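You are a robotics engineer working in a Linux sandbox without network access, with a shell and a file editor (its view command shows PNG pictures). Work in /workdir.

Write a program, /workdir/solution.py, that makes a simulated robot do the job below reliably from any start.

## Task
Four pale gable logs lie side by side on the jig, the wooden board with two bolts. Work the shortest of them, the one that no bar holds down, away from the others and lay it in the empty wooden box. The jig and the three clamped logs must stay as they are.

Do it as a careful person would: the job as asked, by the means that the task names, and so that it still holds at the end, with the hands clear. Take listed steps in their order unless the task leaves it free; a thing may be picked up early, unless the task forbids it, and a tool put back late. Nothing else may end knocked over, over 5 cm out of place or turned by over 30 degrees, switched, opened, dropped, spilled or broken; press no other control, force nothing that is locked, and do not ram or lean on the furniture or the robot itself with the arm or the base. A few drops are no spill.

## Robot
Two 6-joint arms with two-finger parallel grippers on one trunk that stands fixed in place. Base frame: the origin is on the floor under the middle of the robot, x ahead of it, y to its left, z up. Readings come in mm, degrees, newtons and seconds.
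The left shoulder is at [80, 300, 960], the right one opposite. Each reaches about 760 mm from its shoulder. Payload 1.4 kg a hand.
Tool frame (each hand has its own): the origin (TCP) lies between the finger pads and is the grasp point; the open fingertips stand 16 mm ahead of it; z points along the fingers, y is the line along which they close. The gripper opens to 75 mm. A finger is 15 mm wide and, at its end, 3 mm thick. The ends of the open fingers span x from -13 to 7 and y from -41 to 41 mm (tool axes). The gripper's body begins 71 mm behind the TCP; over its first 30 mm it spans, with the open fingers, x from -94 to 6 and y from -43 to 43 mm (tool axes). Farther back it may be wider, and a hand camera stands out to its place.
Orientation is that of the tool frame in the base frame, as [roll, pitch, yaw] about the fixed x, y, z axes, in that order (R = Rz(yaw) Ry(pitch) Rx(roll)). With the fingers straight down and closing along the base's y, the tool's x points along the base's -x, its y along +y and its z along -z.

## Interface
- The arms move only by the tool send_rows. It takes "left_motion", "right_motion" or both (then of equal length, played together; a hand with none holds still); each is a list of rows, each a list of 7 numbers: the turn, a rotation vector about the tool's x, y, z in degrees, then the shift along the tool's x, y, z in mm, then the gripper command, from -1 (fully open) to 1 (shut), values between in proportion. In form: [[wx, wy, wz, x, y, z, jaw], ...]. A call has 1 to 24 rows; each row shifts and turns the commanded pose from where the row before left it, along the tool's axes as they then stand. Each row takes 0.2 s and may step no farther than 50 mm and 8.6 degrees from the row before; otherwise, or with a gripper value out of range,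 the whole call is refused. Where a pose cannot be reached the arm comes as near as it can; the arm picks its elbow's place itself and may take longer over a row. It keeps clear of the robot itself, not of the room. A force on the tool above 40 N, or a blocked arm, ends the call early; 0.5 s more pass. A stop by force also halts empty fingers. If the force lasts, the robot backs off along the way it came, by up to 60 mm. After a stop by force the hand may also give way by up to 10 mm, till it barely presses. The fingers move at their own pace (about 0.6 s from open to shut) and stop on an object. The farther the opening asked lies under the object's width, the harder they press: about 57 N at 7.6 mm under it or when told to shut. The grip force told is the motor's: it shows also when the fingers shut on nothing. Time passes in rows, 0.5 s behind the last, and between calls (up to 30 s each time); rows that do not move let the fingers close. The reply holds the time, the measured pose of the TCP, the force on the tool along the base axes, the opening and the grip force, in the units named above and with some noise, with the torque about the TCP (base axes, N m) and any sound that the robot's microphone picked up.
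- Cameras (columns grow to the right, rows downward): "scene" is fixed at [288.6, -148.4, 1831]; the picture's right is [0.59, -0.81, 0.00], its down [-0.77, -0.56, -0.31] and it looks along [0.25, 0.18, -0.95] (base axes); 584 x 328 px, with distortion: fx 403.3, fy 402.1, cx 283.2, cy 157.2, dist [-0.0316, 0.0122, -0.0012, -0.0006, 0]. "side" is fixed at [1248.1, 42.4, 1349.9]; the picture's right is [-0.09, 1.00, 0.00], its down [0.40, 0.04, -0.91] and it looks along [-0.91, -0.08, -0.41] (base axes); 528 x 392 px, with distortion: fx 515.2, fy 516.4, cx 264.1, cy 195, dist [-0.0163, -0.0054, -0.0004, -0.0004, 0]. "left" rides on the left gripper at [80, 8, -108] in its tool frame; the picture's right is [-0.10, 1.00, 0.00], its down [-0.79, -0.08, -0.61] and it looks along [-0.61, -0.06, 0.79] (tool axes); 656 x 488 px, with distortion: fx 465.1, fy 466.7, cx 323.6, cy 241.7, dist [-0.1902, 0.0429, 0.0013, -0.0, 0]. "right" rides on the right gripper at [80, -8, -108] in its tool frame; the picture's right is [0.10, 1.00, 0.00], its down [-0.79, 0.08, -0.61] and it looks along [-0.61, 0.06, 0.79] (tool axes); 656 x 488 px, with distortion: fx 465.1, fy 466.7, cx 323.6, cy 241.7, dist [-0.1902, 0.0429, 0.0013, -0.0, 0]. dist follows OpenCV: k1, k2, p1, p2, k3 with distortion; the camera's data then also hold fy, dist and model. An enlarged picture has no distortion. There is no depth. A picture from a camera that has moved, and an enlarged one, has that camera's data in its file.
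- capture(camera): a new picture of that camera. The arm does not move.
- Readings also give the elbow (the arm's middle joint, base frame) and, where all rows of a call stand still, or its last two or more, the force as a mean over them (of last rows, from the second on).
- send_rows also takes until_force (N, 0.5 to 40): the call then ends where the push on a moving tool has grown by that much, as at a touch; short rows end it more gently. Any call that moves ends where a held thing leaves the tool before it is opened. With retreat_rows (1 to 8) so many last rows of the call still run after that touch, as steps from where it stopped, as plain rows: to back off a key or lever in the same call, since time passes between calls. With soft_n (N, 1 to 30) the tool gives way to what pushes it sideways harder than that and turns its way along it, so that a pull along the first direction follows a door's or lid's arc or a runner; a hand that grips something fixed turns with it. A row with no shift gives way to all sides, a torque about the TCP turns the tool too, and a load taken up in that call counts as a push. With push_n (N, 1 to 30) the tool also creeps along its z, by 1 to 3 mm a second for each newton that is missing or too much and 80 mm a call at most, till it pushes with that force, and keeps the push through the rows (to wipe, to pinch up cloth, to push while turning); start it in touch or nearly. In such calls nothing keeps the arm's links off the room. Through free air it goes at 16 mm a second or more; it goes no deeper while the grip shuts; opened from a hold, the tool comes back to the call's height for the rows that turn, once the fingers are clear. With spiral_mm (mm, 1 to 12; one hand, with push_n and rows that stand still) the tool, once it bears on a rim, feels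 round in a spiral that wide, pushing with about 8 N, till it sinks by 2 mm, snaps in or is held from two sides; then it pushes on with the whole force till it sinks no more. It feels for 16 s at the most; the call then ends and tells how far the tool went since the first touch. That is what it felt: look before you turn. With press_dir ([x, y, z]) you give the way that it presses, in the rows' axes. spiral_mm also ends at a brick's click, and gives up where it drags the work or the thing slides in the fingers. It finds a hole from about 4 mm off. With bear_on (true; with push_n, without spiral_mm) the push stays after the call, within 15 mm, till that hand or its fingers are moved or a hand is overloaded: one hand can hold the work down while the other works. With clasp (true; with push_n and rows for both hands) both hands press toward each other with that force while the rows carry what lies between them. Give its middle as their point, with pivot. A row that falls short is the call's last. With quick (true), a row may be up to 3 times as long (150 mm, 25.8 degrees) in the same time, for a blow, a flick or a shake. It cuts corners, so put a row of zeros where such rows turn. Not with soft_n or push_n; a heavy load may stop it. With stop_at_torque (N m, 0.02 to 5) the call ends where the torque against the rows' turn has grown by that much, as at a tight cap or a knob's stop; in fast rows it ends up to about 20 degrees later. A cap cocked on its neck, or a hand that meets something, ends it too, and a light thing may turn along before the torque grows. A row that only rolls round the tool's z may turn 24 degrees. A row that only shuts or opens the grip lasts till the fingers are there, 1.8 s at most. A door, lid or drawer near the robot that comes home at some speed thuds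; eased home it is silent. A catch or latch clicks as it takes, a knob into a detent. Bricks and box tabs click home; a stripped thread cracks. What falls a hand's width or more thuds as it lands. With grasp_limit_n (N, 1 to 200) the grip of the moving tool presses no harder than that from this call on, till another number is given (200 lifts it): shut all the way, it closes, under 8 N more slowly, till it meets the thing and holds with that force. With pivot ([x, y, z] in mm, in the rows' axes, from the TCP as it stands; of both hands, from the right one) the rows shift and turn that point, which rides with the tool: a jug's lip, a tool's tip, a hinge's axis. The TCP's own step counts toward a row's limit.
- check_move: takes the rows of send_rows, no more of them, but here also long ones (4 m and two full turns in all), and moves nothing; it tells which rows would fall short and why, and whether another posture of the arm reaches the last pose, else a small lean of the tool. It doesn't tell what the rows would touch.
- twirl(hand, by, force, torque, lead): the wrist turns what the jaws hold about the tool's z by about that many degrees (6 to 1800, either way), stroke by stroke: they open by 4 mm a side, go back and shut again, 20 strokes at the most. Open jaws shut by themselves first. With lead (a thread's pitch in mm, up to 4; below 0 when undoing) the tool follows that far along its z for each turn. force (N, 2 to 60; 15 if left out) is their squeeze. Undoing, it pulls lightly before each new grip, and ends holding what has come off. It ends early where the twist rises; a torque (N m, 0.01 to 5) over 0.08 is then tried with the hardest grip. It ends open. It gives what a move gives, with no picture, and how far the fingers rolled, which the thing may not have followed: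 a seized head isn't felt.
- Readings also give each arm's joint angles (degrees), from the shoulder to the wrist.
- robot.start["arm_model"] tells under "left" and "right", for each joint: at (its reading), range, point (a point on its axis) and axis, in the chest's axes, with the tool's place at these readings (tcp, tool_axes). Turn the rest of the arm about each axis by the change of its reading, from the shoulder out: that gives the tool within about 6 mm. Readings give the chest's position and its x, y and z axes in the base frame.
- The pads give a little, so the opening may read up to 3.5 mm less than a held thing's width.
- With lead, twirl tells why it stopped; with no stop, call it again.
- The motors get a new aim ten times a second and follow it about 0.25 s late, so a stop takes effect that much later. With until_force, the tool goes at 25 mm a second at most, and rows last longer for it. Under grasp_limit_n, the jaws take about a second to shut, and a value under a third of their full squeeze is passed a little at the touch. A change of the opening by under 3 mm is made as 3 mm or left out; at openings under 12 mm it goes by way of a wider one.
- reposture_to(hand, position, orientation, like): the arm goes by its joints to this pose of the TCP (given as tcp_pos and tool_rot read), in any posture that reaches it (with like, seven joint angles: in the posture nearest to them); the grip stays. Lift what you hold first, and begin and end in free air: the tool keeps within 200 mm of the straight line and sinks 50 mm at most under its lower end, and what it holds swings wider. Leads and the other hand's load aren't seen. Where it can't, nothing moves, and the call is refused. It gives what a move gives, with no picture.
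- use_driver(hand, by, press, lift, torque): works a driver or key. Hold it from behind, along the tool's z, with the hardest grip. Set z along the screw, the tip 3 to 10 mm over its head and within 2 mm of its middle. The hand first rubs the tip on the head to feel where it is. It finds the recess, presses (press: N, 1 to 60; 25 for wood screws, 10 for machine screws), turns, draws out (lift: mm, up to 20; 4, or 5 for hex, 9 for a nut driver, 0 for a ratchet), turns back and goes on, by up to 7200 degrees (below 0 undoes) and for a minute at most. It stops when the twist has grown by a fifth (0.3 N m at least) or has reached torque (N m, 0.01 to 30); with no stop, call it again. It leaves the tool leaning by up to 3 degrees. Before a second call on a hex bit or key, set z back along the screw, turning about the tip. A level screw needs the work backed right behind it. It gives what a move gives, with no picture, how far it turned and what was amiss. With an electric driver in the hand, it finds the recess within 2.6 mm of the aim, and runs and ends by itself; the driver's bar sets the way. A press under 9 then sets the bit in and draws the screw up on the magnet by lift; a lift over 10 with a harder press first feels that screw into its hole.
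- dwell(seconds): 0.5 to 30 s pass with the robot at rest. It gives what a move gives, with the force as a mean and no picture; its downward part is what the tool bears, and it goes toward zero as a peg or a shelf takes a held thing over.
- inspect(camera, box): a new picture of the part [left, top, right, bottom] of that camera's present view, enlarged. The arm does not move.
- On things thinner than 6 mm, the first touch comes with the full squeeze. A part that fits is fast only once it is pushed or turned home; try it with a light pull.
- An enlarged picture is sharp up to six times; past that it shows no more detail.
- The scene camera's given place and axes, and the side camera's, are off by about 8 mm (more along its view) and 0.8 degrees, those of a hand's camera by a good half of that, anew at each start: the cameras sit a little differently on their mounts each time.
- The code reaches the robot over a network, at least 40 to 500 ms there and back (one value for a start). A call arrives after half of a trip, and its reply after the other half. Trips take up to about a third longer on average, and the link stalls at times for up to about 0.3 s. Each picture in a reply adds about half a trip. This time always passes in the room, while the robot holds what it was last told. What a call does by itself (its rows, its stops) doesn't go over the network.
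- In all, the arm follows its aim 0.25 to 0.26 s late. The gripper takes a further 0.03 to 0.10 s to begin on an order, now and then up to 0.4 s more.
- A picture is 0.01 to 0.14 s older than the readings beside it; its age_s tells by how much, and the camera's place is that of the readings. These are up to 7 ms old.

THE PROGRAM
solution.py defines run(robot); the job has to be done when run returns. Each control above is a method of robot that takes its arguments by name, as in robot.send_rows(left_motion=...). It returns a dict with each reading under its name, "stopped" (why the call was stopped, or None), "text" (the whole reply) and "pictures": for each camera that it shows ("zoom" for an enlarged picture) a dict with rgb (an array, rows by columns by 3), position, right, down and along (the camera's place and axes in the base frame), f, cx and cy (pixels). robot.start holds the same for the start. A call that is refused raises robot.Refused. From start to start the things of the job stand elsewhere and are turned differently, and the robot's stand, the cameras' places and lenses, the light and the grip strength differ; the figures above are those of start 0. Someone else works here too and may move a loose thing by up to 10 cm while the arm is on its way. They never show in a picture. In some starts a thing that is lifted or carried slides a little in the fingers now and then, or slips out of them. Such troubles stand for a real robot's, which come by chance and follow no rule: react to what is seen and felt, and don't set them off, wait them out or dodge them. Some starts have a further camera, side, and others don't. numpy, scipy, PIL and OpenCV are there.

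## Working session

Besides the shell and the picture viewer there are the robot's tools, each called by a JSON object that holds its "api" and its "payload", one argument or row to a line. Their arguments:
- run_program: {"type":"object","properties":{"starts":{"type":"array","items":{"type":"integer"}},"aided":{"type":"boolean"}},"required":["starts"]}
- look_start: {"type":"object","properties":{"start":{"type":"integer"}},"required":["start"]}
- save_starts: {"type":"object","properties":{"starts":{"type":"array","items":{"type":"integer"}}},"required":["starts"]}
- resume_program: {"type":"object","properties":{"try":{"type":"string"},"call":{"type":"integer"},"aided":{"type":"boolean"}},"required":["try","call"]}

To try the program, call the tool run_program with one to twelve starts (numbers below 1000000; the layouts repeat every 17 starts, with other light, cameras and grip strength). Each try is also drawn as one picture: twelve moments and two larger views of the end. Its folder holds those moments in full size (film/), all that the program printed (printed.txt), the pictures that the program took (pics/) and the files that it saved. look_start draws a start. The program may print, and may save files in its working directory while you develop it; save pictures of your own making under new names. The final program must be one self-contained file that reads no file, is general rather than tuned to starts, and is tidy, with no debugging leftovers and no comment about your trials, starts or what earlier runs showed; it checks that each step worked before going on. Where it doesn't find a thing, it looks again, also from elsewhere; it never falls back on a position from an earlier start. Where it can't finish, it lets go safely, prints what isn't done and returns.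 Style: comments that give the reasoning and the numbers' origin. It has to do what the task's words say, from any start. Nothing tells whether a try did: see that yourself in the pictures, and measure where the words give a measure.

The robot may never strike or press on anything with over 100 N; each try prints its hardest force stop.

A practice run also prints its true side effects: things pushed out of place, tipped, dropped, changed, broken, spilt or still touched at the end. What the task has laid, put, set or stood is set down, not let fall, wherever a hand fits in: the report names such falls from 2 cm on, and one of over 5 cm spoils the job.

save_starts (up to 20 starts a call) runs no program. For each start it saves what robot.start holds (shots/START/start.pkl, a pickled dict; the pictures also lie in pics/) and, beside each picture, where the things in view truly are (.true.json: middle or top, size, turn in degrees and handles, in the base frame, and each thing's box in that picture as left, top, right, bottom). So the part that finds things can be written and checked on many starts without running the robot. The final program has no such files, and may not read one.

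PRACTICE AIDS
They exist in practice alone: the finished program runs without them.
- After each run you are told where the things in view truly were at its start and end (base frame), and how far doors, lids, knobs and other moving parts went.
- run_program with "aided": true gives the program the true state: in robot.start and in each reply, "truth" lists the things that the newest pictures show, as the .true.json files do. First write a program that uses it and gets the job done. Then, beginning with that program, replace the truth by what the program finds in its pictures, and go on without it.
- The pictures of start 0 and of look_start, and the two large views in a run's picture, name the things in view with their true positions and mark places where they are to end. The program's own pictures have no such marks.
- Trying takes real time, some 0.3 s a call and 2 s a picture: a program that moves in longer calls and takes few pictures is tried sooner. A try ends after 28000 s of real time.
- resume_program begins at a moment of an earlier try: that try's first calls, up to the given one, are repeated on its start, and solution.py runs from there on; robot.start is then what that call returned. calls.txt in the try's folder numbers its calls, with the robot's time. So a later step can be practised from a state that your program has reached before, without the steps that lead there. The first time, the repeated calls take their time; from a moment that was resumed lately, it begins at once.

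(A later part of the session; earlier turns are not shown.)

```bash
cd /workdir && cat src/60_eyes.py src/70_job.py
```

```text
# --------------------------------------------------------------------------- finding the things
WORK_X, WORK_Y = (400, 850), (-520, 520)  # the part of the bench that is searched: what the arms reach
PARKS = {side: pose([310, sign * 370, 990], pointing(sign * 10, 10)) for side, sign in (("left", 1), ("right", -1))}


def travel(bench, arm, goal, load=()):
    """Up, across and down to the goal, no higher than it takes to clear the things by 32 mm:
    a log that swings in the fingers hangs about that much lower."""
    points = np.concatenate([hand_points(arm.width), fingertips(arm.width), np.reshape(load, (-1, 3))])
    lowest = max(arm.tool[2, 3], goal[2, 3])
    for height in np.arange(lowest, max(lowest + 1, BENCH_Z + 140), 8):
        A, B = (shifted(T, (height - T[2, 3]) * UP) for T in (arm.tool, goal))
        if len(bench.things()) == 2 and bench.gap(apply(between(A, B, 10, 5), points)).min() > 32:
            break
    arm.move(A, B, goal)
    if not arm.aim_known:
        arm.renew_aim()


class Eyes:
    """Finds the things with the fixed cameras, and with the hands' where those fail."""

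    def __init__(self, robot, arms, bench):
        self.robot, self.arms, self.bench = robot, arms, bench
        self.fixed = {name: Photo(robot.start["pictures"][name])
                      for name in ("scene", "side") if name in robot.start["pictures"]}
        self.shares = {}  # how well each thing fitted when it was found

    def zoom(self, name, points, border):
        """An enlarged picture of the points and a border (mm) around them, or None if out of view."""
        whole = self.fixed[name]
        at = whole.project(np.concatenate([points + d for d in ring(border)]))
        low, high = np.clip([at.min(0), at.max(0)], 0, whole.size).astype(int)
        if (high - low).min() < 12:
            return None
        return Photo(self.robot.inspect(camera=name, box=[*map(int, low), *map(int, high)])["pictures"]["zoom"])

    def overviews(self, target):
        """Whole pictures, with the fixed camera's name if it is one. Then the nearer hand, if it
        is free, looks from 140 mm above the bench at the target, and left, right and ahead."""
        for name in self.fixed:
            yield Photo(self.robot.capture(camera=name)["pictures"][name]), name
        for spot in np.array([target, [600, 200, 0], [600, -200, 0], [560, 0, 0]]):
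            arm = min(self.arms, key=lambda arm: np.linalg.norm(arm.points[0] - spot))
            if any(distance(each.tool, PARKS[each.side]) > 30 for each in self.arms):
                return
            out = (spot - arm.points[0]) * [1, 1, 0]
            reach = np.linalg.norm(out)
            place = arm.points[0] * [1, 1, 0] + out / reach * np.clip(reach - 110, 300, 480) + (BENCH_Z + 140) * UP
            travel(self.bench, arm, pose(place, pointing(np.degrees(np.arctan2(out[1], out[0])), 5)))
            photo = arm.photo()
            travel(self.bench, arm, PARKS[arm.side])
            yield photo, None

    def anchor(self, photo, name, shape, T):
        """Corrects the picture's camera by a thing whose place is known."""
        # The data sheet's errors of the fixed cameras, and those of the arms' readings.
        spread = (0.8, 8) if name else (3, 12)
        seen, share = fit(photo, shape, T, [(photo.camera[:3, 3], *spread)], self.bench.things(but=shape), 6000)
        if share > 0.5 and len(photo.samples(shape, seen)[0]) > 100:
            photo.camera = T @ inv(seen) @ photo.camera
            return True
        return False

    def check(self, photo, name, shape, rest, guess):
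        """Fits the jig or the box near a guess: its share of edges, and its pose on the bench."""
        if name:
            photo = self.zoom(name, apply(guess, shape.top[0]), 25)
        if photo is None:
            return 0.0, guess
        tilt = 0.8 if name else 3
        T, share = fit(photo, shape, guess, [(guess[:3, 3], [tilt, tilt, 2], 9)], self.bench.things(but=shape), 8000)
        T = T @ inv(rest)
        return share, flat([*T[:2, 3], BENCH_Z], yaw_of(T)) @ rest

    def find(self, shape, rest, last, called):
        """True fits put 0.6 to 0.85 of the edges on the picture's, chance ones under 0.45."""
        best = (0.0, None) if last is None else self.check(None, "scene", shape, rest, last)
        if best[0] > 0.92 * self.shares.get(shape, 1):
            return best[1]
        poses = level_poses(np.arange(*WORK_X, 11), np.arange(*WORK_Y, 11), np.arange(0, 360, 6), BENCH_Z) @ rest
        for photo, name in self.overviews(np.array([600, 0, 0]) if last is None else last[:3, 3]):
            for guess in search(photo, shape, poses, 4 if name else 12, 6):
                best = max(best, self.check(photo, name, shape, rest, guess), key=lambda found: found[0])
                if best[0] > 0.65:
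                    break
            if best[0] > 0.5:
                self.shares[shape] = best[0]
                return best[1]
        raise Setback(f"the {called} was not found")

    def find_box(self):
        self.bench.box = self.find(BOX, np.eye(4), self.bench.box, "box")

    def find_front(self):
        """The bench's front edge: of the long lines before the jig the last, since those of
        drawers and floor lie farther out. Failing that, the bench is trusted only under the jig."""
        bench = self.bench
        bench.overview = Photo(self.robot.capture(camera="scene")["pictures"]["scene"])
        nearest, y = apply(bench.jig, JIG.top[0])[:, 0].min(), bench.jig[1, 3] - 100
        lines = level_poses(np.arange(nearest - 180, nearest - 30, 1.5), [y], np.arange(-12, 12, 0.3), BENCH_Z)
        line = along_edges(np.array([[[0, -200, 0], [0, 200, 0]]]), 6)
        for name in self.fixed:
            photo = self.zoom(name, apply(flat([nearest - 90, y, BENCH_Z], 0), line[0]), 60)
            clear = lines[photo.rate(line, lines, 2) > 0.5] if photo else []
            if len(clear):
                bench.front = clear[clear[:, 0, 3].argmax()]
                return
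        bench.front = flat([nearest, 0, BENCH_Z], 0)

    def log_in(self, photo, name, near, radius):
        """The best fit of the log within a radius of a pose: its score, shape and pose."""
        bench = self.bench
        any(self.anchor(photo, name, shape, T) for _, shape, T in bench.things_near(near))
        photo.disregard(bench.things())
        # The long edges fix a guess well across the log, but hardly along it.
        slides = pose(grid(np.arange(-18, 19, 1.5), np.arange(-3, 3.1, 1.5), [0]))
        best = 0.0, None, None
        for shape, guess in itertools.product(LOGS, [*self.log_guesses(photo, near, radius, 5), near]):
            poses = bench.resting(shape, guess) @ slides
            T = bench.resting(shape, poses[log_scores(photo, bench, shape, poses).argmax()])
            T, _ = fit(photo, shape, T, [(T[:3, 3], [1, 1, 1.5], [1.5, 1.5, 0.5])], bench.things(), 300)
            best = max(best, (log_scores(photo, bench, shape, T[None])[0], shape, T), key=lambda found: found[0])
        return best

    def log_guesses(self, photo, near, radius, count):
        spots = grid(np.arange(*WORK_X, 4.0), np.arange(*WORK_Y, 4.0), [BENCH_Z])
        spots = spots[photo.sees(spots) & (np.linalg.norm((spots - near[:3, 3])[:, :2], axis=1) < radius)]
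        spots[:, 2] = self.bench.ground(spots) + 7
        poses = flat(spots[:, None], np.arange(0, 180, 6)).reshape(-1, 4, 4)
        tolerance = max(2.0, 3.2 * photo.f / distance(photo.camera, near))  # 3.2 mm: half a step and half a turn
        return search(photo, LOGS[0], poses, tolerance, count)

    def find_log(self):
        """Looks where the log should be, and then wherever a camera shows something like it."""
        bench = self.bench
        near = bench.jig @ LOG_IN_ROW if bench.log is None else bench.log

        def looks():
            yield self.zoom("scene", near[None, :3, 3], 130), "scene", near, 70
            for photo, name in self.overviews(near[:3, 3]):
                if name is None:
                    yield photo, None, near, 400
                    continue
                yield self.zoom(name, near[None, :3, 3], 170), name, near, 170
                photo.disregard(bench.things())
                for guess in self.log_guesses(photo, near, 400, 4):
                    yield self.zoom(name, guess[None, :3, 3], 130), name, guess, 30

        for photo, *where in looks():
            score, shape, T = self.log_in(photo, *where) if photo else (0, None, None)
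            if score > 0.55:
                bench.log_shape, bench.log = shape, bench.resting(shape, T)
                return
        raise Setback("the log was not found")

    def survey(self):
        bench = self.bench
        bench.jig = self.find(JIG, JIG_REST, bench.jig, "jig")
        self.find_box()
        if bench.front is None:
            self.find_front()
        self.find_log()


def log_scores(photo, bench, shape, poses):
    """How well the log's top shows at each of some poses close together. Other things have long
    parallel edges too, so the short ends weigh nearly as much as the sides, and enough of both
    must be in sight. And the log is paler than anything but the jig, which is of the same wood."""
    T = poses[len(poses) // 2]
    at, along = along_edges(shape.upper, 1.5)
    _, _, miss, trust, shows = photo.match((at, along), poses)
    for other, where in bench.things():
        shows = shows & ~other.hides(where, photo.camera[:3, 3], apply(T, at))
    tolerance = max(1.5, photo.f / distance(photo.camera, T))  # the edges are rounded by about 1 mm
    weight = np.where(np.abs(along[:, 0]) > 0.5, 1.0, 3.5) * shows
    found = trust / (1 + (np.linalg.norm(miss, axis=-1) / tolerance) ** 4)
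    outline = (weight * found).sum(-1) / np.maximum(weight.sum(-1), 0.8 * len(at))
    on_jig = JIG.gap(bench.jig, apply(T, shape.beside)) < 20
    return outline * np.clip(4 * photo.contrast(shape, poses, 0.8 * on_jig), 0, 1)


# --------------------------------------------------------------------------- the job
def backed(T, mm):
    """The tool drawn back along its fingers; what they aim at stays in the camera's view."""
    return T @ pose([0, 0, -mm])


class Job:
    def __init__(self, robot):
        self.arms = [Arm(robot, "left"), Arm(robot, "right")]
        self.bench = Bench()
        self.eyes = Eyes(robot, self.arms, self.bench)
        self.carrier = None  # the arm that has gripped the log
        self.grip = None     # its tool's pose in the log's axes
        self.origin = None   # its tool's pose just above where it took the log
        self.place = None    # where the log is to be laid
        self.detour = 3.0    # the margin that handing the log on must gain
        self.laid = False    # whether the log was last let go on purpose, lying down

    def other(self, arm):
        return self.arms[arm is self.arms[0]]

    def holding(self):
        """Whether the log is still between the fingers; they read up to 3.5 mm less than its width."""
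        return self.carrier is not None and 9 < self.carrier.width < 23

    def load(self):
        """The underside of the log in the carrier's tool axes."""
        return apply(inv(self.grip), self.bench.log_points(-self.bench.log_shape.size[2] / 2))

    def rise(self, arm, mm):
        arm.move(shifted(arm.tool, mm * UP), step=8)

    def clear_hands(self):
        """Takes the empty hands out of the fixed cameras' way, and opens them."""
        self.carrier = None
        for arm in self.arms:
            if distance(arm.tool, PARKS[arm.side]) > 30:
                if arm.tool[2, 3] < BENCH_Z + 40:
                    self.rise(arm, 40)
                travel(self.bench, arm, PARKS[arm.side])
            if arm.width < FULL_OPENING - 3:
                arm.open_to(FULL_OPENING)
            if arm.true_mount is None:
                arm.calibrate()

    def sight(self, arm, photo, shape, T, spread, least=0.35):
        """Corrects where the hand is by a thing in its picture, if so many of its edges fit.
        The spread is how far the hand may be off, in degrees and mm. Returns the share, or 0."""
        seen, share = fit(photo, shape, T, [(arm.tool[:3, 3], *spread)], self.bench.things(but=shape))
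        if share < least:
            return 0.0
        correction = T @ inv(seen)
        arm.tool, photo.camera = correction @ arm.tool, correction @ photo.camera
        return share

    def take_bearings(self, arm, photo, log, spread):
        """Sights the nearest thing that shows well, and returns its distance from the log."""
        for gap, shape, T in self.bench.things_near(log):
            in_view = len(photo.samples(shape, T, self.bench.things(but=shape))[0]) > 120
            if in_view and self.sight(arm, photo, shape, T, spread, 0.4):
                return gap
        return np.inf

    def approach(self, arm, aim):
        """Brings the hand to a pose given in the log's axes. The readings are off by some degrees
        and millimetres that change with the posture, so it looks three times on the way in;
        this also tells if someone has moved the log."""
        bench = self.bench
        travel(bench, arm, backed(bench.log @ aim, 90))
        for back, spread in ((90, (3, 13)), (48, (1.5, 5)), (22, (1, 3))):
            arm.settle(backed(bench.log @ aim, back), 2 + back / 10, 3 + back / 10)
            photo = arm.photo()
            gap = self.take_bearings(arm, photo, bench.log, spread)
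            if gap < 40:  # a thing that near places the hand well, so what is left is the log's error
                seen, share = fit(photo, bench.log_shape, bench.log,
                                  [(bench.log[:3, 3], [2, 2, 1.5], [2.5, 2.5, 1])], bench.things(), 3000)
                bench.log = seen if share > 0.35 else bench.log
            else:  # a far one tells the hand's axes well, but not its place
                share = self.sight(arm, photo, bench.log_shape, bench.log, (0.7, 7) if gap < np.inf else spread)
            if share < 0.35:
                raise Setback("the log is not where it was seen")
        arm.settle(backed(bench.log @ aim, 22), 3, 6)
        arm.move(backed(bench.log @ aim, 6), step=5)
        if arm.settle(bench.log @ aim, 3, 2.5, step=4)[2] > 7:
            raise Setback("the fingers did not get down to the log")

    def push(self):
        """Draws the log out of the row along its length, with the shut fingertips hooked behind
        its far end. That takes no friction, and too little force to shift the jig. As it
        passes the board's slanting edge, the log veers away from its neighbours."""
        bench = self.bench
        arm, bench.log, start = bench.plan_push(self.arms)
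        arm.open_to(0)
        self.approach(arm, start)
        way = -bench.log[:3, 0]
        arm.move(shifted(bench.log @ start, PUSH * way), step=4)
        bench.log = shifted(bench.log, 0.7 * PUSH * way)  # where to look for it first
        self.rise(arm, 35)

    def plan_pick(self):
        """The rating, arm, log's pose, grip and destination of the best plan, or None if the
        fingers have no room."""
        bench, plans = self.bench, []
        for arm in self.arms:
            picks = bench.picks(arm, bench.log[None])[0]
            if picks.max() > 3:
                places, ratings = bench.destinations(arm, self.other(arm), bench.grips(), self.detour)
                totals = np.where(picks > 3, soft_min(picks, ratings), -np.inf)
                end, i = np.unravel_index(totals.argmax(), totals.shape)
                plans.append((totals.max(), arm, bench.log @ ENDS[end], bench.grips()[i], places[i]))
        return max(plans, key=lambda plan: plan[0], default=None)

    def pick(self, arm, log, grip, place):
        self.bench.log = log
        arm.open_to(OPENING)
        self.approach(arm, grip)
        self.carrier, self.grip, self.place, self.laid = arm, grip, place, False
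        self.origin = shifted(arm.tool, 35 * UP)
        arm.open_to(0)
        if not self.holding():
            raise Setback("the fingers missed the log")
        arm.move(self.origin, step=8)

    def look_at_load(self, photo):
        """Finds how the log sits in the fingers: it may have slid along itself or swung between them."""
        if not self.holding():
            raise Setback("the log slipped out of the fingers")
        camera, photo.camera = photo.camera, self.grip @ self.carrier.true_mount
        seen, share = fit(photo, self.bench.log_shape, np.eye(4), [(self.grip[:3, 3], [3, 6, 2], [8, 1, 3])], tries=6000)
        photo.camera = camera
        if share > 0.35:
            self.grip = shifted(self.grip, -seen[:3, 3] * [1, 0, 0])

    def plan_anew(self):
        """Backs off with the log, looks where the box is now, and chooses a place for this grip."""
        arm = self.carrier
        self.rise(arm, 20)
        travel(self.bench, arm, self.origin, self.load())
        self.eyes.find_box()
        places, ratings = self.bench.destinations(arm, self.other(arm), self.grip[None], self.detour)
        self.place = places[0]

    def deliver(self):
        """Carries the log to its place, looks again from above it, and sets it down."""
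        bench, arm = self.bench, self.carrier
        place, self.place = self.place, None  # if this fails, the place is chosen anew
        into_box = BOX.gap(bench.box, place[None, :3, 3])[0] < 12
        looks = ((90, (3, 12)), (35, (1.5, 4))) if into_box else ((35, (2, 8)),)
        bench.log = place
        travel(bench, arm, shifted(place @ self.grip, looks[0][0] * UP), self.load())
        for height, spread in looks:
            arm.settle(shifted(place @ self.grip, height * UP), 4, 4 + height / 15, step=7)
            photo = arm.photo()
            self.look_at_load(photo)
            if not into_box:
                self.take_bearings(arm, photo, place, spread)
            elif not self.box_is_there(arm, photo, spread):
                raise Setback("the box is not where it was seen")
            arm.settle(shifted(place @ self.grip, height * UP), 4, 4 + height / 15, step=7)
        self.set_down(place @ self.grip)
        self.detour += 0 if into_box else 4  # so that the hands don't pass it to and fro

    def box_is_there(self, arm, photo, spread):
        """Sights the box. Moved along a wall, it would still fit fairly well at its old place,
        so this also makes sure that it fits no better within 10 cm of it."""
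        box, others = self.bench.box, self.bench.things(but=BOX)
        share = self.sight(arm, photo, BOX, box, spread)
        seen, better = fit(photo, BOX, box, [(arm.tool[:3, 3], *spread), (box[:3, 3], [0, 0, 8], [45, 45, 0])], others)
        return share > 0 and (better < share + 0.05 or distance(seen, box) < 15)

    def set_down(self, target):
        """Lowers the log at 15 mm a second until something bears it, and only then lets go. The
        arm is soft (about 6 mm a newton), so it shows the touch by staying above its aim."""
        arm = self.carrier
        for depth in (10, 20, 30):
            aim = shifted(target, -depth * UP)
            arm.move(aim, step=3)
            if arm.tool[2, 3] > aim[2, 3] + 6:
                break
        if arm.tool[2, 3] > target[2, 3] + 5:  # it has swung and touches with one end; held lightly, it turns flat
            arm.open_to(0, force=4)
            arm.move(aim, step=3)
        if arm.tool[2, 3] > target[2, 3] + 20:
            arm.open_to(0)
            raise Setback("something is in the way of the log")
        self.carrier, self.laid = None, True
        arm.open_to(OPENING - 4)
        self.rise(arm, 40)

    def step(self):
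        """Does what is due as things stand; true once the log is seen in the box with the hands away."""
        if self.holding():
            if self.place is None:
                self.plan_anew()
            self.deliver()
            return False
        self.clear_hands()
        self.eyes.survey()
        in_box = self.bench.log_in_box()
        if in_box and self.laid:
            return True
        plan = self.plan_pick()
        if in_box and (plan is None or plan[0] < 8):  # it fell in, and taking it up again would risk more
            return True
        if plan:
            self.pick(*plan[1:])
        else:
            self.push()
        return False

    def give_up(self):
        """Lays a log that is still held back where it was taken from, and clears the hands."""
        if self.holding():
            self.rise(self.carrier, 20)
            travel(self.bench, self.carrier, self.origin, self.load())
            self.set_down(shifted(self.origin, -35 * UP))
        self.clear_hands()


def run(robot):
    """Six steps do the job when nothing goes wrong; the rest is for setbacks."""
    job, setbacks = Job(robot), []
    for _ in range(24):
        try:
            if job.step():
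                print("The shortest log lies in the box.")
                return
        except (Setback, robot.Refused) as setback:
            print("Setback:", setback)
            setbacks.append(str(setback))
            if setbacks.count(setbacks[-1]) > 4:
                break
    for _ in range(3):
        try:
            job.give_up()
            break
        except (Setback, robot.Refused) as setback:
            print("Setback:", setback)
    print("Not done: the shortest log was not seen lying in the box.")
```

```bash
cd /workdir && cat dev/patch.py dev/build.sh dev/sum.py && dev/build.sh dev && ls runs | tail -5
```

```text
# ======== development logging ========
import time as _time
np.set_printoptions(precision=1, suppress=True, linewidth=200)
_N = [0]; _R = [None]
def L(*a):
    with open("log.txt", "a") as f: print(*a, file=f)
def show(T): return f"{T[:3,3]} {Rotation.from_matrix(T[:3,:3]).as_euler('xyz',degrees=True)}"
def _name(shape): return {id(JIG):'JIG',id(BOX):'BOX',id(LOGS[0]):'LOG',id(LOGS[1]):'LOGe'}.get(id(shape),'FING')
def draw(ph,items):
    im=np.ascontiguousarray(ph.rgb[...,::-1]).copy()
    for sh,T,oth in items:
        s=ph.samples(sh,T,oth,400)
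        if not len(s[0]): continue
        _,_,miss,_,_=ph.match(s,T[None])
        for (x,y),m in zip(ph.project(apply(T,s[0])),np.linalg.norm(miss[0],axis=1)):
            cv2.circle(im,(int(x*16),int(y*16)),16,(0,200,0) if m<2 else (0,0,255),-1,cv2.LINE_AA,4)
    return im
_fit = fit
def fit(photo, shape, T, sources, others=(), tries=20000):
    F, share = _fit(photo, shape, T, sources, others, tries)
    if tries > 300:
        _N[0] += 1
        L(f"  fit#{_N[0]} {_name(shape)} {share:.2f} d", (F-T)[:3,3], np.degrees(rotvec_of(F[:3,:3]@T[:3,:3].T)))
        im=draw(photo,[(shape,F,others)]); cv2.putText(im,f"#{_N[0]} {_name(shape)} {share:.2f}",(5,im.shape[0]-8),0,.7,(0,255,255),2)
        cv2.imwrite(f"f{_N[0]:03d}.jpg", im)
    return F, share
def _wrap(cls, name, after=None):
    old = getattr(cls, name)
    def new(self, *a, **k):
        if not after: L(f"{name} t={_time.process_time():.0f}")
        try: r = old(self, *a, **k)
        except Setback as e:
            L("!!", name, e); raise
        if after: after(self, r, *a, **k)
        return r
    setattr(cls, name, new)
def _moved(self, r, *t, **k):
    L(f"    {self.side[0]} move to", t[-1][:3,3], "err", (self.tool-t[-1])[:3,3], np.degrees(rotvec_of(self.tool[:3,:3]@t[-1][:3,:3].T)), "q", self.joints, "lead", self.aim_joints-self.joints, "w", self.width, k.get("press",""))
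def _sent(self, r, w, **k): L(f"    {self.side[0]} open_to", w, k, self.tool[:3,3], "w", self.width)
def _login(self, r, photo, *a):
    _N[0] += 1
    L(f"  log_in#{_N[0]} {a[0]} r={a[2]} score {r[0]:.2f}", _name(r[1]), show(r[2]) if r[1] else None)
    if r[1]:
        im=draw(photo,[(r[1],r[2],self.bench.things())]); cv2.putText(im,f"#{_N[0]} log_in {r[0]:.2f}",(5,im.shape[0]-8),0,.7,(0,255,255),2); cv2.imwrite(f"f{_N[0]:03d}.jpg", im)
_wrap(Arm,'move',_moved); _wrap(Arm,'open_to',_sent); _wrap(Eyes,'log_in',_login)
_wrap(Eyes,'survey',lambda s,r: L("SURVEY jig",show(s.bench.jig),"box",show(s.bench.box),"log",show(s.bench.log),"in jig",show(inv(s.bench.jig)@s.bench.log),"front",show(s.bench.front)))
_wrap(Job,'sight',lambda s,r,arm,*a,**k: L("  sight",round(float(r),2),"error",show(arm.error)))
_wrap(Job,'plan_pick',lambda s,r: L("PLAN",r and (round(float(r[0]),1),r[1].side,round(float(yaw_of(r[2]))),show(r[3]),show(r[4]))))
_wrap(Bench,'plan_push',lambda s,r,*a: L("PUSH",r[0].side,show(r[1]),show(r[2])))
_wrap(Bench,'destinations',lambda s,r,arm,*a: L("  dest",arm.side,r[1].max().round(1)))
for _m in ('push','pick','deliver','set_down','clear_hands','plan_anew','give_up'): _wrap(Job,_m)

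_wrap(Arm,'renew_aim',lambda s,r: L("  renew_aim lead", s.aim_joints-s.joints))
_wrap(Job,'look_at_load',lambda s,r,*a: L("  LOAD grip", show(s.grip), "tool", show(s.carrier.tool)))
_run = run
class _Spy:
    def __init__(self, robot): self._r = robot; self._last = {}
    def __getattr__(self, name):
        f = getattr(self._r, name)
        if name not in ("capture", "inspect", "send_rows"): return f
        def call(**k):
            r = f(**k)
            if name != "send_rows":
                for t in r.get("truth") or []:
                    if t["name"] in ("shortest gable log", "kit box") and "centre" in t:
                        v = (t["centre"], t.get("yaw"), t.get("tilt"), t.get("foot_top_z"))
                        if v != self._last.get(t["name"]): L("TRUE", f"t={r['time_s']}", t["name"], *v)
                        self._last[t["name"]] = v
            elif "eard" in r["text"] or "sound" in r["text"]: L("TEXT", r["text"][:500].replace("\n", " "))
            return r
        return call
def run(robot): _run(_Spy(robot))
#!/bin/bash
cd /workdir; cat src/[0-9]*.py > solution.py
[ "$1" = dev ] && cat dev/patch.py >> solution.py
python -c "import ast;ast.parse(open('solution.py').read())" && wc -l solution.py
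import sys,glob,re
for d in sorted(sum([glob.glob('/workdir/runs/'+a+'*') for a in sys.argv[1:]],[])):
    print('==',d.split('/')[-1], '|'.join(l.strip() for l in open(d+'/printed.txt')))
    fits={}
    for l in open(d+'/log.txt'):
        m=re.match(r'  (fit|log_in)#(\d+) (\w+) (?:r=\d+ score )?([\d.]+)',l)
        if m: fits.setdefault(m[3],[]).append(m[4][1:]); continue
        if l.startswith('SURVEY'): print('   ',' '.join(k+':'+''.join(v) for k,v in fits.items())); fits={}; print('   S',re.sub(r'jig \[.*?box','box',re.sub(r'\s+',' ',l[6:]),1).strip()[:400])
        elif l.startswith(('PLAN','PUSH','!!','TRUE','TEXT')): print('  ',re.sub(r'\s+',' ',l).replace("np.int64",'').strip()[:200])
    print('   ',' '.join(k+':'+''.join(v) for k,v in fits.items()))
1272 solution.py
013_start3
013_start7
014_start1
014_start3
014_start7
```

{"api": "run_program", "payload": {
  "starts": [7,3],
  "aided": true
}}

```text
start 7: the program crashed; ended at 5 s after 3 calls; force stops 0; side effects: none; picture: runs/015_start7/film.png
truly, at the start (base frame, mm): shortest gable log middle [586.0, 221.0, 887.0], turned -60.0 degrees; kit box top [628.0, -59.0, 875.0], turned -1.0 degrees; short gable log middle [602.0, 231.0, 888.0], turned -60.0 degrees; long gable log middle [619.0, 241.0, 890.0], turned -60.0 degrees; longest gable log middle [636.0, 251.0, 891.0], turned -60.0 degrees; long hold-down bar middle [659.0, 247.0, 906.0], turned -33.0 degrees; left wing nut middle [661.0, 245.0, 921.0], turned -90.0 degrees; small parts jig middle [667.0, 280.0, 905.0], turned -90.0 degrees; heel block middle [665.0, 121.0, 893.0], turned -60.0 degrees; heel block middle [717.0, 211.0, 897.0], turned -120.0 degrees; kit box middle [628.0, -59.0, 900.0], turned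 -1.0 degrees; sanding block middle [800.0, -320.0, 885.0], turned -82.0 degrees; eraser middle [785.0, 440.0, 876.0], turned -102.0 degrees; pine offcut middle [791.0, -140.0, 877.0], turned -133.0 degrees; pine offcut middle [800.0, -95.0, 877.0], turned -9.0 degrees
truly, at the end (base frame, mm): shortest gable log middle [586.0, 221.0, 887.0], turned -60.0 degrees; kit box top [628.0, -59.0, 875.0], turned -1.0 degrees; kit box middle [628.0, -59.0, 900.0], turned -1.0 degrees; short gable log middle [602.0, 231.0, 888.0], turned -60.0 degrees; long gable log middle [619.0, 241.0, 890.0], turned -60.0 degrees; longest gable log middle [636.0, 251.0, 891.0], turned -60.0 degrees; long hold-down bar middle [659.0, 247.0, 906.0], turned -33.0 degrees; left wing nut middle [661.0, 245.0, 921.0], turned -90.0 degrees; small parts jig middle [667.0, 280.0, 905.0], turned -90.0 degrees; sanding block middle [800.0, -320.0, 885.0], turned -82.0 degrees; pine offcut middle [791.0, -140.0, 877.0], turned -133.0 degrees; heel block middle [665.0, 121.0, 893.0], turned -60.0 degrees; pine offcut middle [800.0, -95.0, 877.0], turned -9.0 degrees; heel block middle [717.0, 211.0, 897.0], turned -120.0 degrees
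Traceback (most recent call last):
  File "solution.py", line 1272, in run
    def run(robot): _run(_Spy(robot))
                    ~~~~^^^^^^^^^^^^^
  File "solution.py", line 1184, in run
    if job.step():
       ~~~~~~~~^^
  File "solution.py", line 1156, in step
    self.clear_hands()
    ~~~~~~~~~~~~~~~~^^
  File "solution.py", line 1231, in new
    try: r = old(self, *a, **k)
             ~~~^^^^^^^^^^^^^^^
  File "solution.py", line 1003, in clear_hands
    arm.calibrate()
    ~~~~~~~~~~~~~^^
  File "solution.py", line 603, in calibrate
    photo = Photo(self.robot.capture(camera=self.side)["pictures"][self.side])
                  ~~~~~~~~~~~~~~~~~~^^^^^^^^^^^^^^^^^^
  File "solution.py", line 1267, in call
    if v != self._last.get(t["name"]): L("TRUE", f"t={r['time_s']}", t["name"], *v)
                                                      ~^^^^^^^^^^
KeyError: 'time_s'

start 3: the program crashed; ended at 6 s after 3 calls; force stops 0; side effects: none; picture: runs/015_start3/film.png
truly, at the start (base frame, mm): shortest gable log middle [536.0, 121.0, 887.0], turned -60.0 degrees; kit box top [563.0, -208.0, 875.0], turned -120.0 degrees; short gable log middle [552.0, 131.0, 888.0], turned -60.0 degrees; long gable log middle [569.0, 141.0, 890.0], turned -60.0 degrees; longest gable log middle [586.0, 151.0, 891.0], turned -60.0 degrees; small parts jig middle [617.0, 180.0, 905.0], turned -90.0 degrees; long hold-down bar middle [609.0, 147.0, 906.0], turned -33.0 degrees; left wing nut middle [611.0, 145.0, 921.0], turned -90.0 degrees; kit box middle [563.0, -208.0, 900.0], turned -120.0 degrees; heel block middle [667.0, 111.0, 897.0], turned -120.0 degrees; eraser middle [735.0, 340.0, 876.0], turned -102.0 degrees; heel block middle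 [615.0, 21.0, 893.0], turned -60.0 degrees; pine offcut middle [741.0, -240.0, 877.0], turned -133.0 degrees
truly, at the end (base frame, mm): shortest gable log middle [536.0, 121.0, 887.0], turned -60.0 degrees; kit box top [563.0, -208.0, 875.0], turned -120.0 degrees; kit box middle [563.0, -208.0, 900.0], turned -120.0 degrees; short gable log middle [552.0, 131.0, 888.0], turned -60.0 degrees; long gable log middle [569.0, 141.0, 890.0], turned -60.0 degrees; longest gable log middle [586.0, 151.0, 891.0], turned -60.0 degrees; small parts jig middle [617.0, 180.0, 905.0], turned -90.0 degrees; long hold-down bar middle [609.0, 147.0, 906.0], turned -33.0 degrees; left wing nut middle [611.0, 145.0, 921.0], turned -90.0 degrees; pine offcut middle [741.0, -240.0, 877.0], turned -133.0 degrees; eraser middle [735.0, 340.0, 876.0], turned -102.0 degrees; heel block middle [615.0, 21.0, 893.0], turned -60.0 degrees
Traceback (most recent call last):
  File "solution.py", line 1272, in run
    def run(robot): _run(_Spy(robot))
                    ~~~~^^^^^^^^^^^^^
  File "solution.py", line 1184, in run
    if job.step():
       ~~~~~~~~^^
  File "solution.py", line 1156, in step
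    self.clear_hands()
    ~~~~~~~~~~~~~~~~^^
  File "solution.py", line 1231, in new
    try: r = old(self, *a, **k)
             ~~~^^^^^^^^^^^^^^^
  File "solution.py", line 1003, in clear_hands
    arm.calibrate()
    ~~~~~~~~~~~~~^^
  File "solution.py", line 603, in calibrate
    photo = Photo(self.robot.capture(camera=self.side)["pictures"][self.side])
                  ~~~~~~~~~~~~~~~~~~^^^^^^^^^^^^^^^^^^
  File "solution.py", line 1267, in call
    if v != self._last.get(t["name"]): L("TRUE", f"t={r['time_s']}", t["name"], *v)
                                                      ~^^^^^^^^^^
KeyError: 'time_s'
```

```bash
cd /workdir && sed -i "s/f\"t={r\['time_s'\]}\"/f\"t={r.get('time_s')}\"/" dev/patch.py && grep -n "time_s" dev/patch.py && dev/build.sh dev
```

```text
69:                        if v != self._last.get(t["name"]): L("TRUE", f"t={r.get('time_s')}", t["name"], *v)
1272 solution.py
```

{"api": "run_program", "payload": {
  "starts": [7,3],
  "aided": true
}}

```text
start 7: the program ran to its end; ended at 225 s after 131 calls; force stops 0; side effects: none; picture: runs/016_start7/film.png
truly, at the start (base frame, mm): shortest gable log middle [586.0, 221.0, 887.0], turned -60.0 degrees; kit box top [628.0, -59.0, 875.0], turned -1.0 degrees; short gable log middle [602.0, 231.0, 888.0], turned -60.0 degrees; long gable log middle [619.0, 241.0, 890.0], turned -60.0 degrees; longest gable log middle [636.0, 251.0, 891.0], turned -60.0 degrees; long hold-down bar middle [659.0, 247.0, 906.0], turned -33.0 degrees; left wing nut middle [661.0, 245.0, 921.0], turned -90.0 degrees; small parts jig middle [667.0, 280.0, 905.0], turned -90.0 degrees; heel block middle [665.0, 121.0, 893.0], turned -60.0 degrees; heel block middle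 [717.0, 211.0, 897.0], turned -120.0 degrees; kit box middle [628.0, -59.0, 900.0], turned -1.0 degrees; sanding block middle [800.0, -320.0, 885.0], turned -82.0 degrees; eraser middle [785.0, 440.0, 876.0], turned -102.0 degrees; pine offcut middle [791.0, -140.0, 877.0], turned -133.0 degrees; pine offcut middle [800.0, -95.0, 877.0], turned -9.0 degrees
truly, at the end (base frame, mm): shortest gable log middle [636.0, -60.0, 882.0], turned -1.0 degrees; kit box top [628.0, -59.0, 875.0], turned -1.0 degrees; short gable log middle [603.0, 231.0, 888.0], turned -60.0 degrees; long gable log middle [619.0, 241.0, 890.0], turned -60.0 degrees; longest gable log middle [636.0, 251.0, 891.0], turned -60.0 degrees; long hold-down bar middle [659.0, 247.0, 906.0], turned -33.0 degrees; left wing nut middle [661.0, 245.0, 921.0], turned -90.0 degrees; small parts jig middle [667.0, 280.0, 905.0], turned -90.0 degrees; kit box middle [628.0, -59.0, 900.0], turned -1.0 degrees
Setback: the log is not where it was seen
The shortest log lies in the box.

start 3: the program ran to its end; ended at 200 s after 96 calls; force stops 0; side effects: none; picture: runs/016_start3/film.png
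truly, at the start (base frame, mm): shortest gable log middle [536.0, 121.0, 887.0], turned -60.0 degrees; kit box top [563.0, -208.0, 875.0], turned -120.0 degrees; short gable log middle [552.0, 131.0, 888.0], turned -60.0 degrees; long gable log middle [569.0, 141.0, 890.0], turned -60.0 degrees; longest gable log middle [586.0, 151.0, 891.0], turned -60.0 degrees; small parts jig middle [617.0, 180.0, 905.0], turned -90.0 degrees; long hold-down bar middle [609.0, 147.0, 906.0], turned -33.0 degrees; left wing nut middle [611.0, 145.0, 921.0], turned -90.0 degrees; kit box middle [563.0, -208.0, 900.0], turned -120.0 degrees; heel block middle [667.0, 111.0, 897.0], turned -120.0 degrees; eraser middle [735.0, 340.0, 876.0], turned -102.0 degrees; heel block middle [615.0, 21.0, 893.0], turned -60.0 degrees; pine offcut middle [741.0, -240.0, 877.0], turned -133.0 degrees
truly, at the end (base frame, mm): shortest gable log middle [563.0, -204.0, 882.0], turned 60.0 degrees; kit box top [563.0, -208.0, 875.0], turned -120.0 degrees; kit box middle [563.0, -208.0, 900.0], turned -120.0 degrees; short gable log middle [552.0, 131.0, 888.0], turned -59.0 degrees; long gable log middle [569.0, 141.0, 890.0], turned -60.0 degrees; longest gable log middle [586.0, 151.0, 891.0], turned -60.0 degrees; small parts jig middle [617.0, 180.0, 905.0], turned -90.0 degrees; long hold-down bar middle [609.0, 147.0, 906.0], turned -33.0 degrees; left wing nut middle [611.0, 145.0, 921.0], turned -90.0 degrees; eraser middle [735.0, 340.0, 876.0], turned -102.0 degrees
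Setback: the log is not where it was seen
The shortest log lies in the box.
```

```bash
cd /workdir && python dev/sum.py 016_
```

```text
== 016_start3 Setback: the log is not where it was seen|The shortest log lies in the box.
   TRUE t=None shortest gable log [536.0, 121.0, 887.0] -60.0 5 [877.0, 897.0]
   TRUE t=None kit box [563.0, -208.0, 900.0] -120.0 0 [870.0, 930.0]
    FING:.87.91 JIG:.65.67 BOX:.75 scene:.79
   S box [ 566.7 -201.3 870. ] [ 0. 0. 59.4] log [540.6 127.6 886.9] [ 3.4 -2.3 -59.9] in jig [-83.2 -58.5 7. ] [ -0.4 -0. -59.6] front [436.1 85.9 870. ] [ 0. 0. -1.2]
   PLAN None
   PUSH left [540.6 127.6 886.9] [ 3.4 -2.3 -59.9] [63.5 0. 12.2] [180. 30. 180.]
   TRUE t=None shortest gable log [480.0, 165.0, 877.0] -46.0 0 [870.0, 884.0]
    JIG:.69.71.73.68.73 LOG:.57.58.82 BOX:.75 scene:.77
   S box [ 566.7 -201.4 870. ] [ 0. 0. 59.4] log [486.3 172. 877. ] [ 0. 0. 133.4] in jig [-138.4 -14.4 1.5] [ 3.3 -3.1 133.5] front [436.1 85.9 870. ] [ 0. 0. -1.2]
   PLAN (17.5, 'left', -47, '[-26.9 0. 9.9] [180. 34. 180.]', '[492. -40. 877.] [ 0. 0. 12.]')
   TRUE t=None shortest gable log [486.0, -51.0, 906.0] 12.0 2 [897.0, 914.0]
   TRUE t=None shortest gable log [487.0, -49.0, 877.0] 12.0 0 [870.0, 884.0]
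    JIG:.50.49.48.53.69.69 LOG:.69.69.66.82 BOX:.75 scene:.91
   S box [ 566.8 -201.4 870. ] [ 0. 0. 59.4] log [492. -42. 877.] [ 0. 0. 11.6] in jig [-131.9 -228.4 1. ] [ 0.9 4.4 11.8] front [436.1 85.9 870. ] [ 0. 0. -1.2]
   PLAN (21.7, 'right', 12, '[-2.8 0. 10.6] [180. 19. 180.]', '[ 554.6 -222. 882. ] [ 0. 0. 59.4]')
   TRUE t=None shortest gable log [562.0, -42.0, 877.0] 12.0 0 [870.0, 884.0]
   !! pick the log is not where it was seen
    BOX:.66.75 LOG:.80.13 JIG:.69.69.71 scene:.90
   S box [ 566.7 -201.4 870. ] [ 0. 0. 59.4] log [567.3 -34.9 877. ] [ 0. 0. 11.5] in jig [ -56.8 -221. -5. ] [ 0.9 4.4 11.8] front [436.1 85.9 870. ] [ 0. 0. -1.2]
   PLAN (14.7, 'right', 12, '[-42. 0. 9.5] [180. 38. 180.]', '[ 566.7 -201.4 882. ] [ 0. 0. 59.4]')
   TRUE t=None shortest gable log [565.0, -211.0, 972.0] 59.0 1 [965.0, 980.0]
   TRUE t=None shortest gable log [565.0, -204.0, 916.0] 60.0 1 [908.0, 924.0]
   TRUE t=None shortest gable log [563.0, -204.0, 882.0] 60.0 0 [875.0, 889.0]
    BOX:.76.75.76.68.68.67.67.75.78 LOG:.59.70.70.80.67 JIG:.69 scene:.87
   S box [ 566.8 -201.3 870. ] [ 0. 0. 59.4] log [ 566.8 -196.9 882. ] [ 0. 0. 59.4] in jig [ -56.2 -383. 0. ] [ 3.9 2.3 59.7] front [436.1 85.9 870. ] [ 0. 0. -1.2]
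    
== 016_start7 Setback: the log is not where it was seen|The shortest log lies in the box.
   TRUE t=None shortest gable log [586.0, 221.0, 887.0] -60.0 5 [877.0, 897.0]
   TRUE t=None kit box [628.0, -59.0, 900.0] -1.0 0 [870.0, 930.0]
    FING:.72.87 JIG:.68.67 BOX:.66 scene:.77
   S box [623.5 -67.3 870. ] [ 0. 0. -0.7] log [576.4 210.8 889. ] [ -3.4 2.3 121. ] in jig [-86.7 -60.5 9.4] [ 0.4 -0. 120.7] front [477. 171.8 870. ] [ 0. 0. -0.6]
   PLAN None
   PUSH left [576.4 210.8 889. ] [ 3.4 -2.3 -59. ] [62.4 0. 9.5] [180. 34. 180.]
   TRUE t=None shortest gable log [533.0, 268.0, 877.0] -49.0 0 [870.0, 884.0]
    JIG:.64.67.67.71.74 LOGe:.41.40.43 BOX:.66 scene:.75
   S box [623.6 -67.4 870. ] [ 0. 0. -0.7] log [528.8 259.9 877. ] [ 0. 0. 130.7] in jig [-135. -11.1 1.2] [ 3.4 -2.9 130.3] front [477. 171.8 870. ] [ 0. 0. -0.6]
   PLAN (14.3, 'left', -49, '[-40.9 0. 9.9] [180. 34. 180.]', '[528. 56. 877.] [0. 0. 0.]')
   TRUE t=None shortest gable log [535.0, 73.0, 914.0] 0.0 3 [904.0, 924.0]
   TRUE t=None shortest gable log [536.0, 65.0, 877.0] -1.0 0 [870.0, 884.0]
    JIG:.48.53.49.47.70.75 LOG:.60.54.51.69 BOX:.66 scene:.89
   S box [623.7 -67.4 870. ] [ 0. 0. -0.7] log [532.4 56.5 877. ] [ 0. 0. -0.4] in jig [-132.9 -214.5 1. ] [-0.1 4.5 -0.8] front [477. 171.8 870. ] [ 0. 0. -0.6]
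   PLAN (17.8, 'right', 0, '[-28. 0. 9.5] [180. 38. 180.]', '[611.7 -67.3 882. ] [ 0. 0. -0.7]')
   TRUE t=None shortest gable log [597.0, 61.0, 877.0] 0.0 0 [870.0, 884.0]
   !! pick the log is not where it was seen
    JIG:.53.53.71.74 LOG:.56.25 BOX:.66 scene:.89
   S box [623.7 -67.5 870. ] [ 0. 0. -0.7] log [592.7 53. 877. ] [ 0. 0. 179.5] in jig [ -72.6 -218.5 -3.7] [ 0.1 -4.5 179.2] front [477. 171.8 870. ] [ 0. 0. -0.6]
   PLAN (4.2, 'left', 0, '[-38.5 0. 10.4] [180. 25. 180.]', '[528. 56. 877.] [0. 0. 0.]')
   TRUE t=None shortest gable log [541.0, 58.0, 904.0] -1.0 32 [870.0, 938.0]
   TRUE t=None shortest gable log [536.0, 61.0, 877.0] 0.0 0 [870.0, 884.0]
    JIG:.64.63.63.57.70.75 LOG:.66.54.57.53 BOX:.66 scene:.88
   S box [623.7 -67.4 870. ] [ 0. 0. -0.7] log [532.4 52.9 877. ] [ 0. 0. -0.2] in jig [-132.9 -218.1 1. ] [-0. 4.5 -0.6] front [477. 171.8 870. ] [ 0. 0. -0.6]
   PLAN (16.9, 'right', 0, '[-42. 0. 9.5] [180. 38. 180.]', '[623.7 -67.4 882. ] [ 0. 0. -0.7]')
   TRUE t=None shortest gable log [623.0, -58.0, 971.0] -1.0 2 [963.0, 979.0]
   TRUE t=None shortest gable log [631.0, -60.0, 912.0] -1.0 1 [904.0, 919.0]
   TRUE t=None shortest gable log [636.0, -60.0, 882.0] -1.0 0 [875.0, 889.0]
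    JIG:.56.56.57.70 LOG:.64.68.70.76.58 BOX:.72.72.51.50.66.70 scene:.87
   S box [623.8 -67.4 870. ] [ 0. 0. -0.7] log [631.4 -68.3 882. ] [ 0. 0. -1.2] in jig [ -34.5 -340. -1.7] [-0.1 4.5 -1.6] front [477. 171.8 870. ] [ 0. 0. -0.6]
    /workdir/dev/sum.py:8: DeprecationWarning: 'count' is passed as positional argument
  if l.startswith('SURVEY'): print('   ',' '.join(k+':'+''.join(v) for k,v in fits.items())); fits={}; print('   S',re.sub(r'jig \[.*?box','box',re.sub(r'\s+',' ',l[6:]),1).strip()[:400])
```

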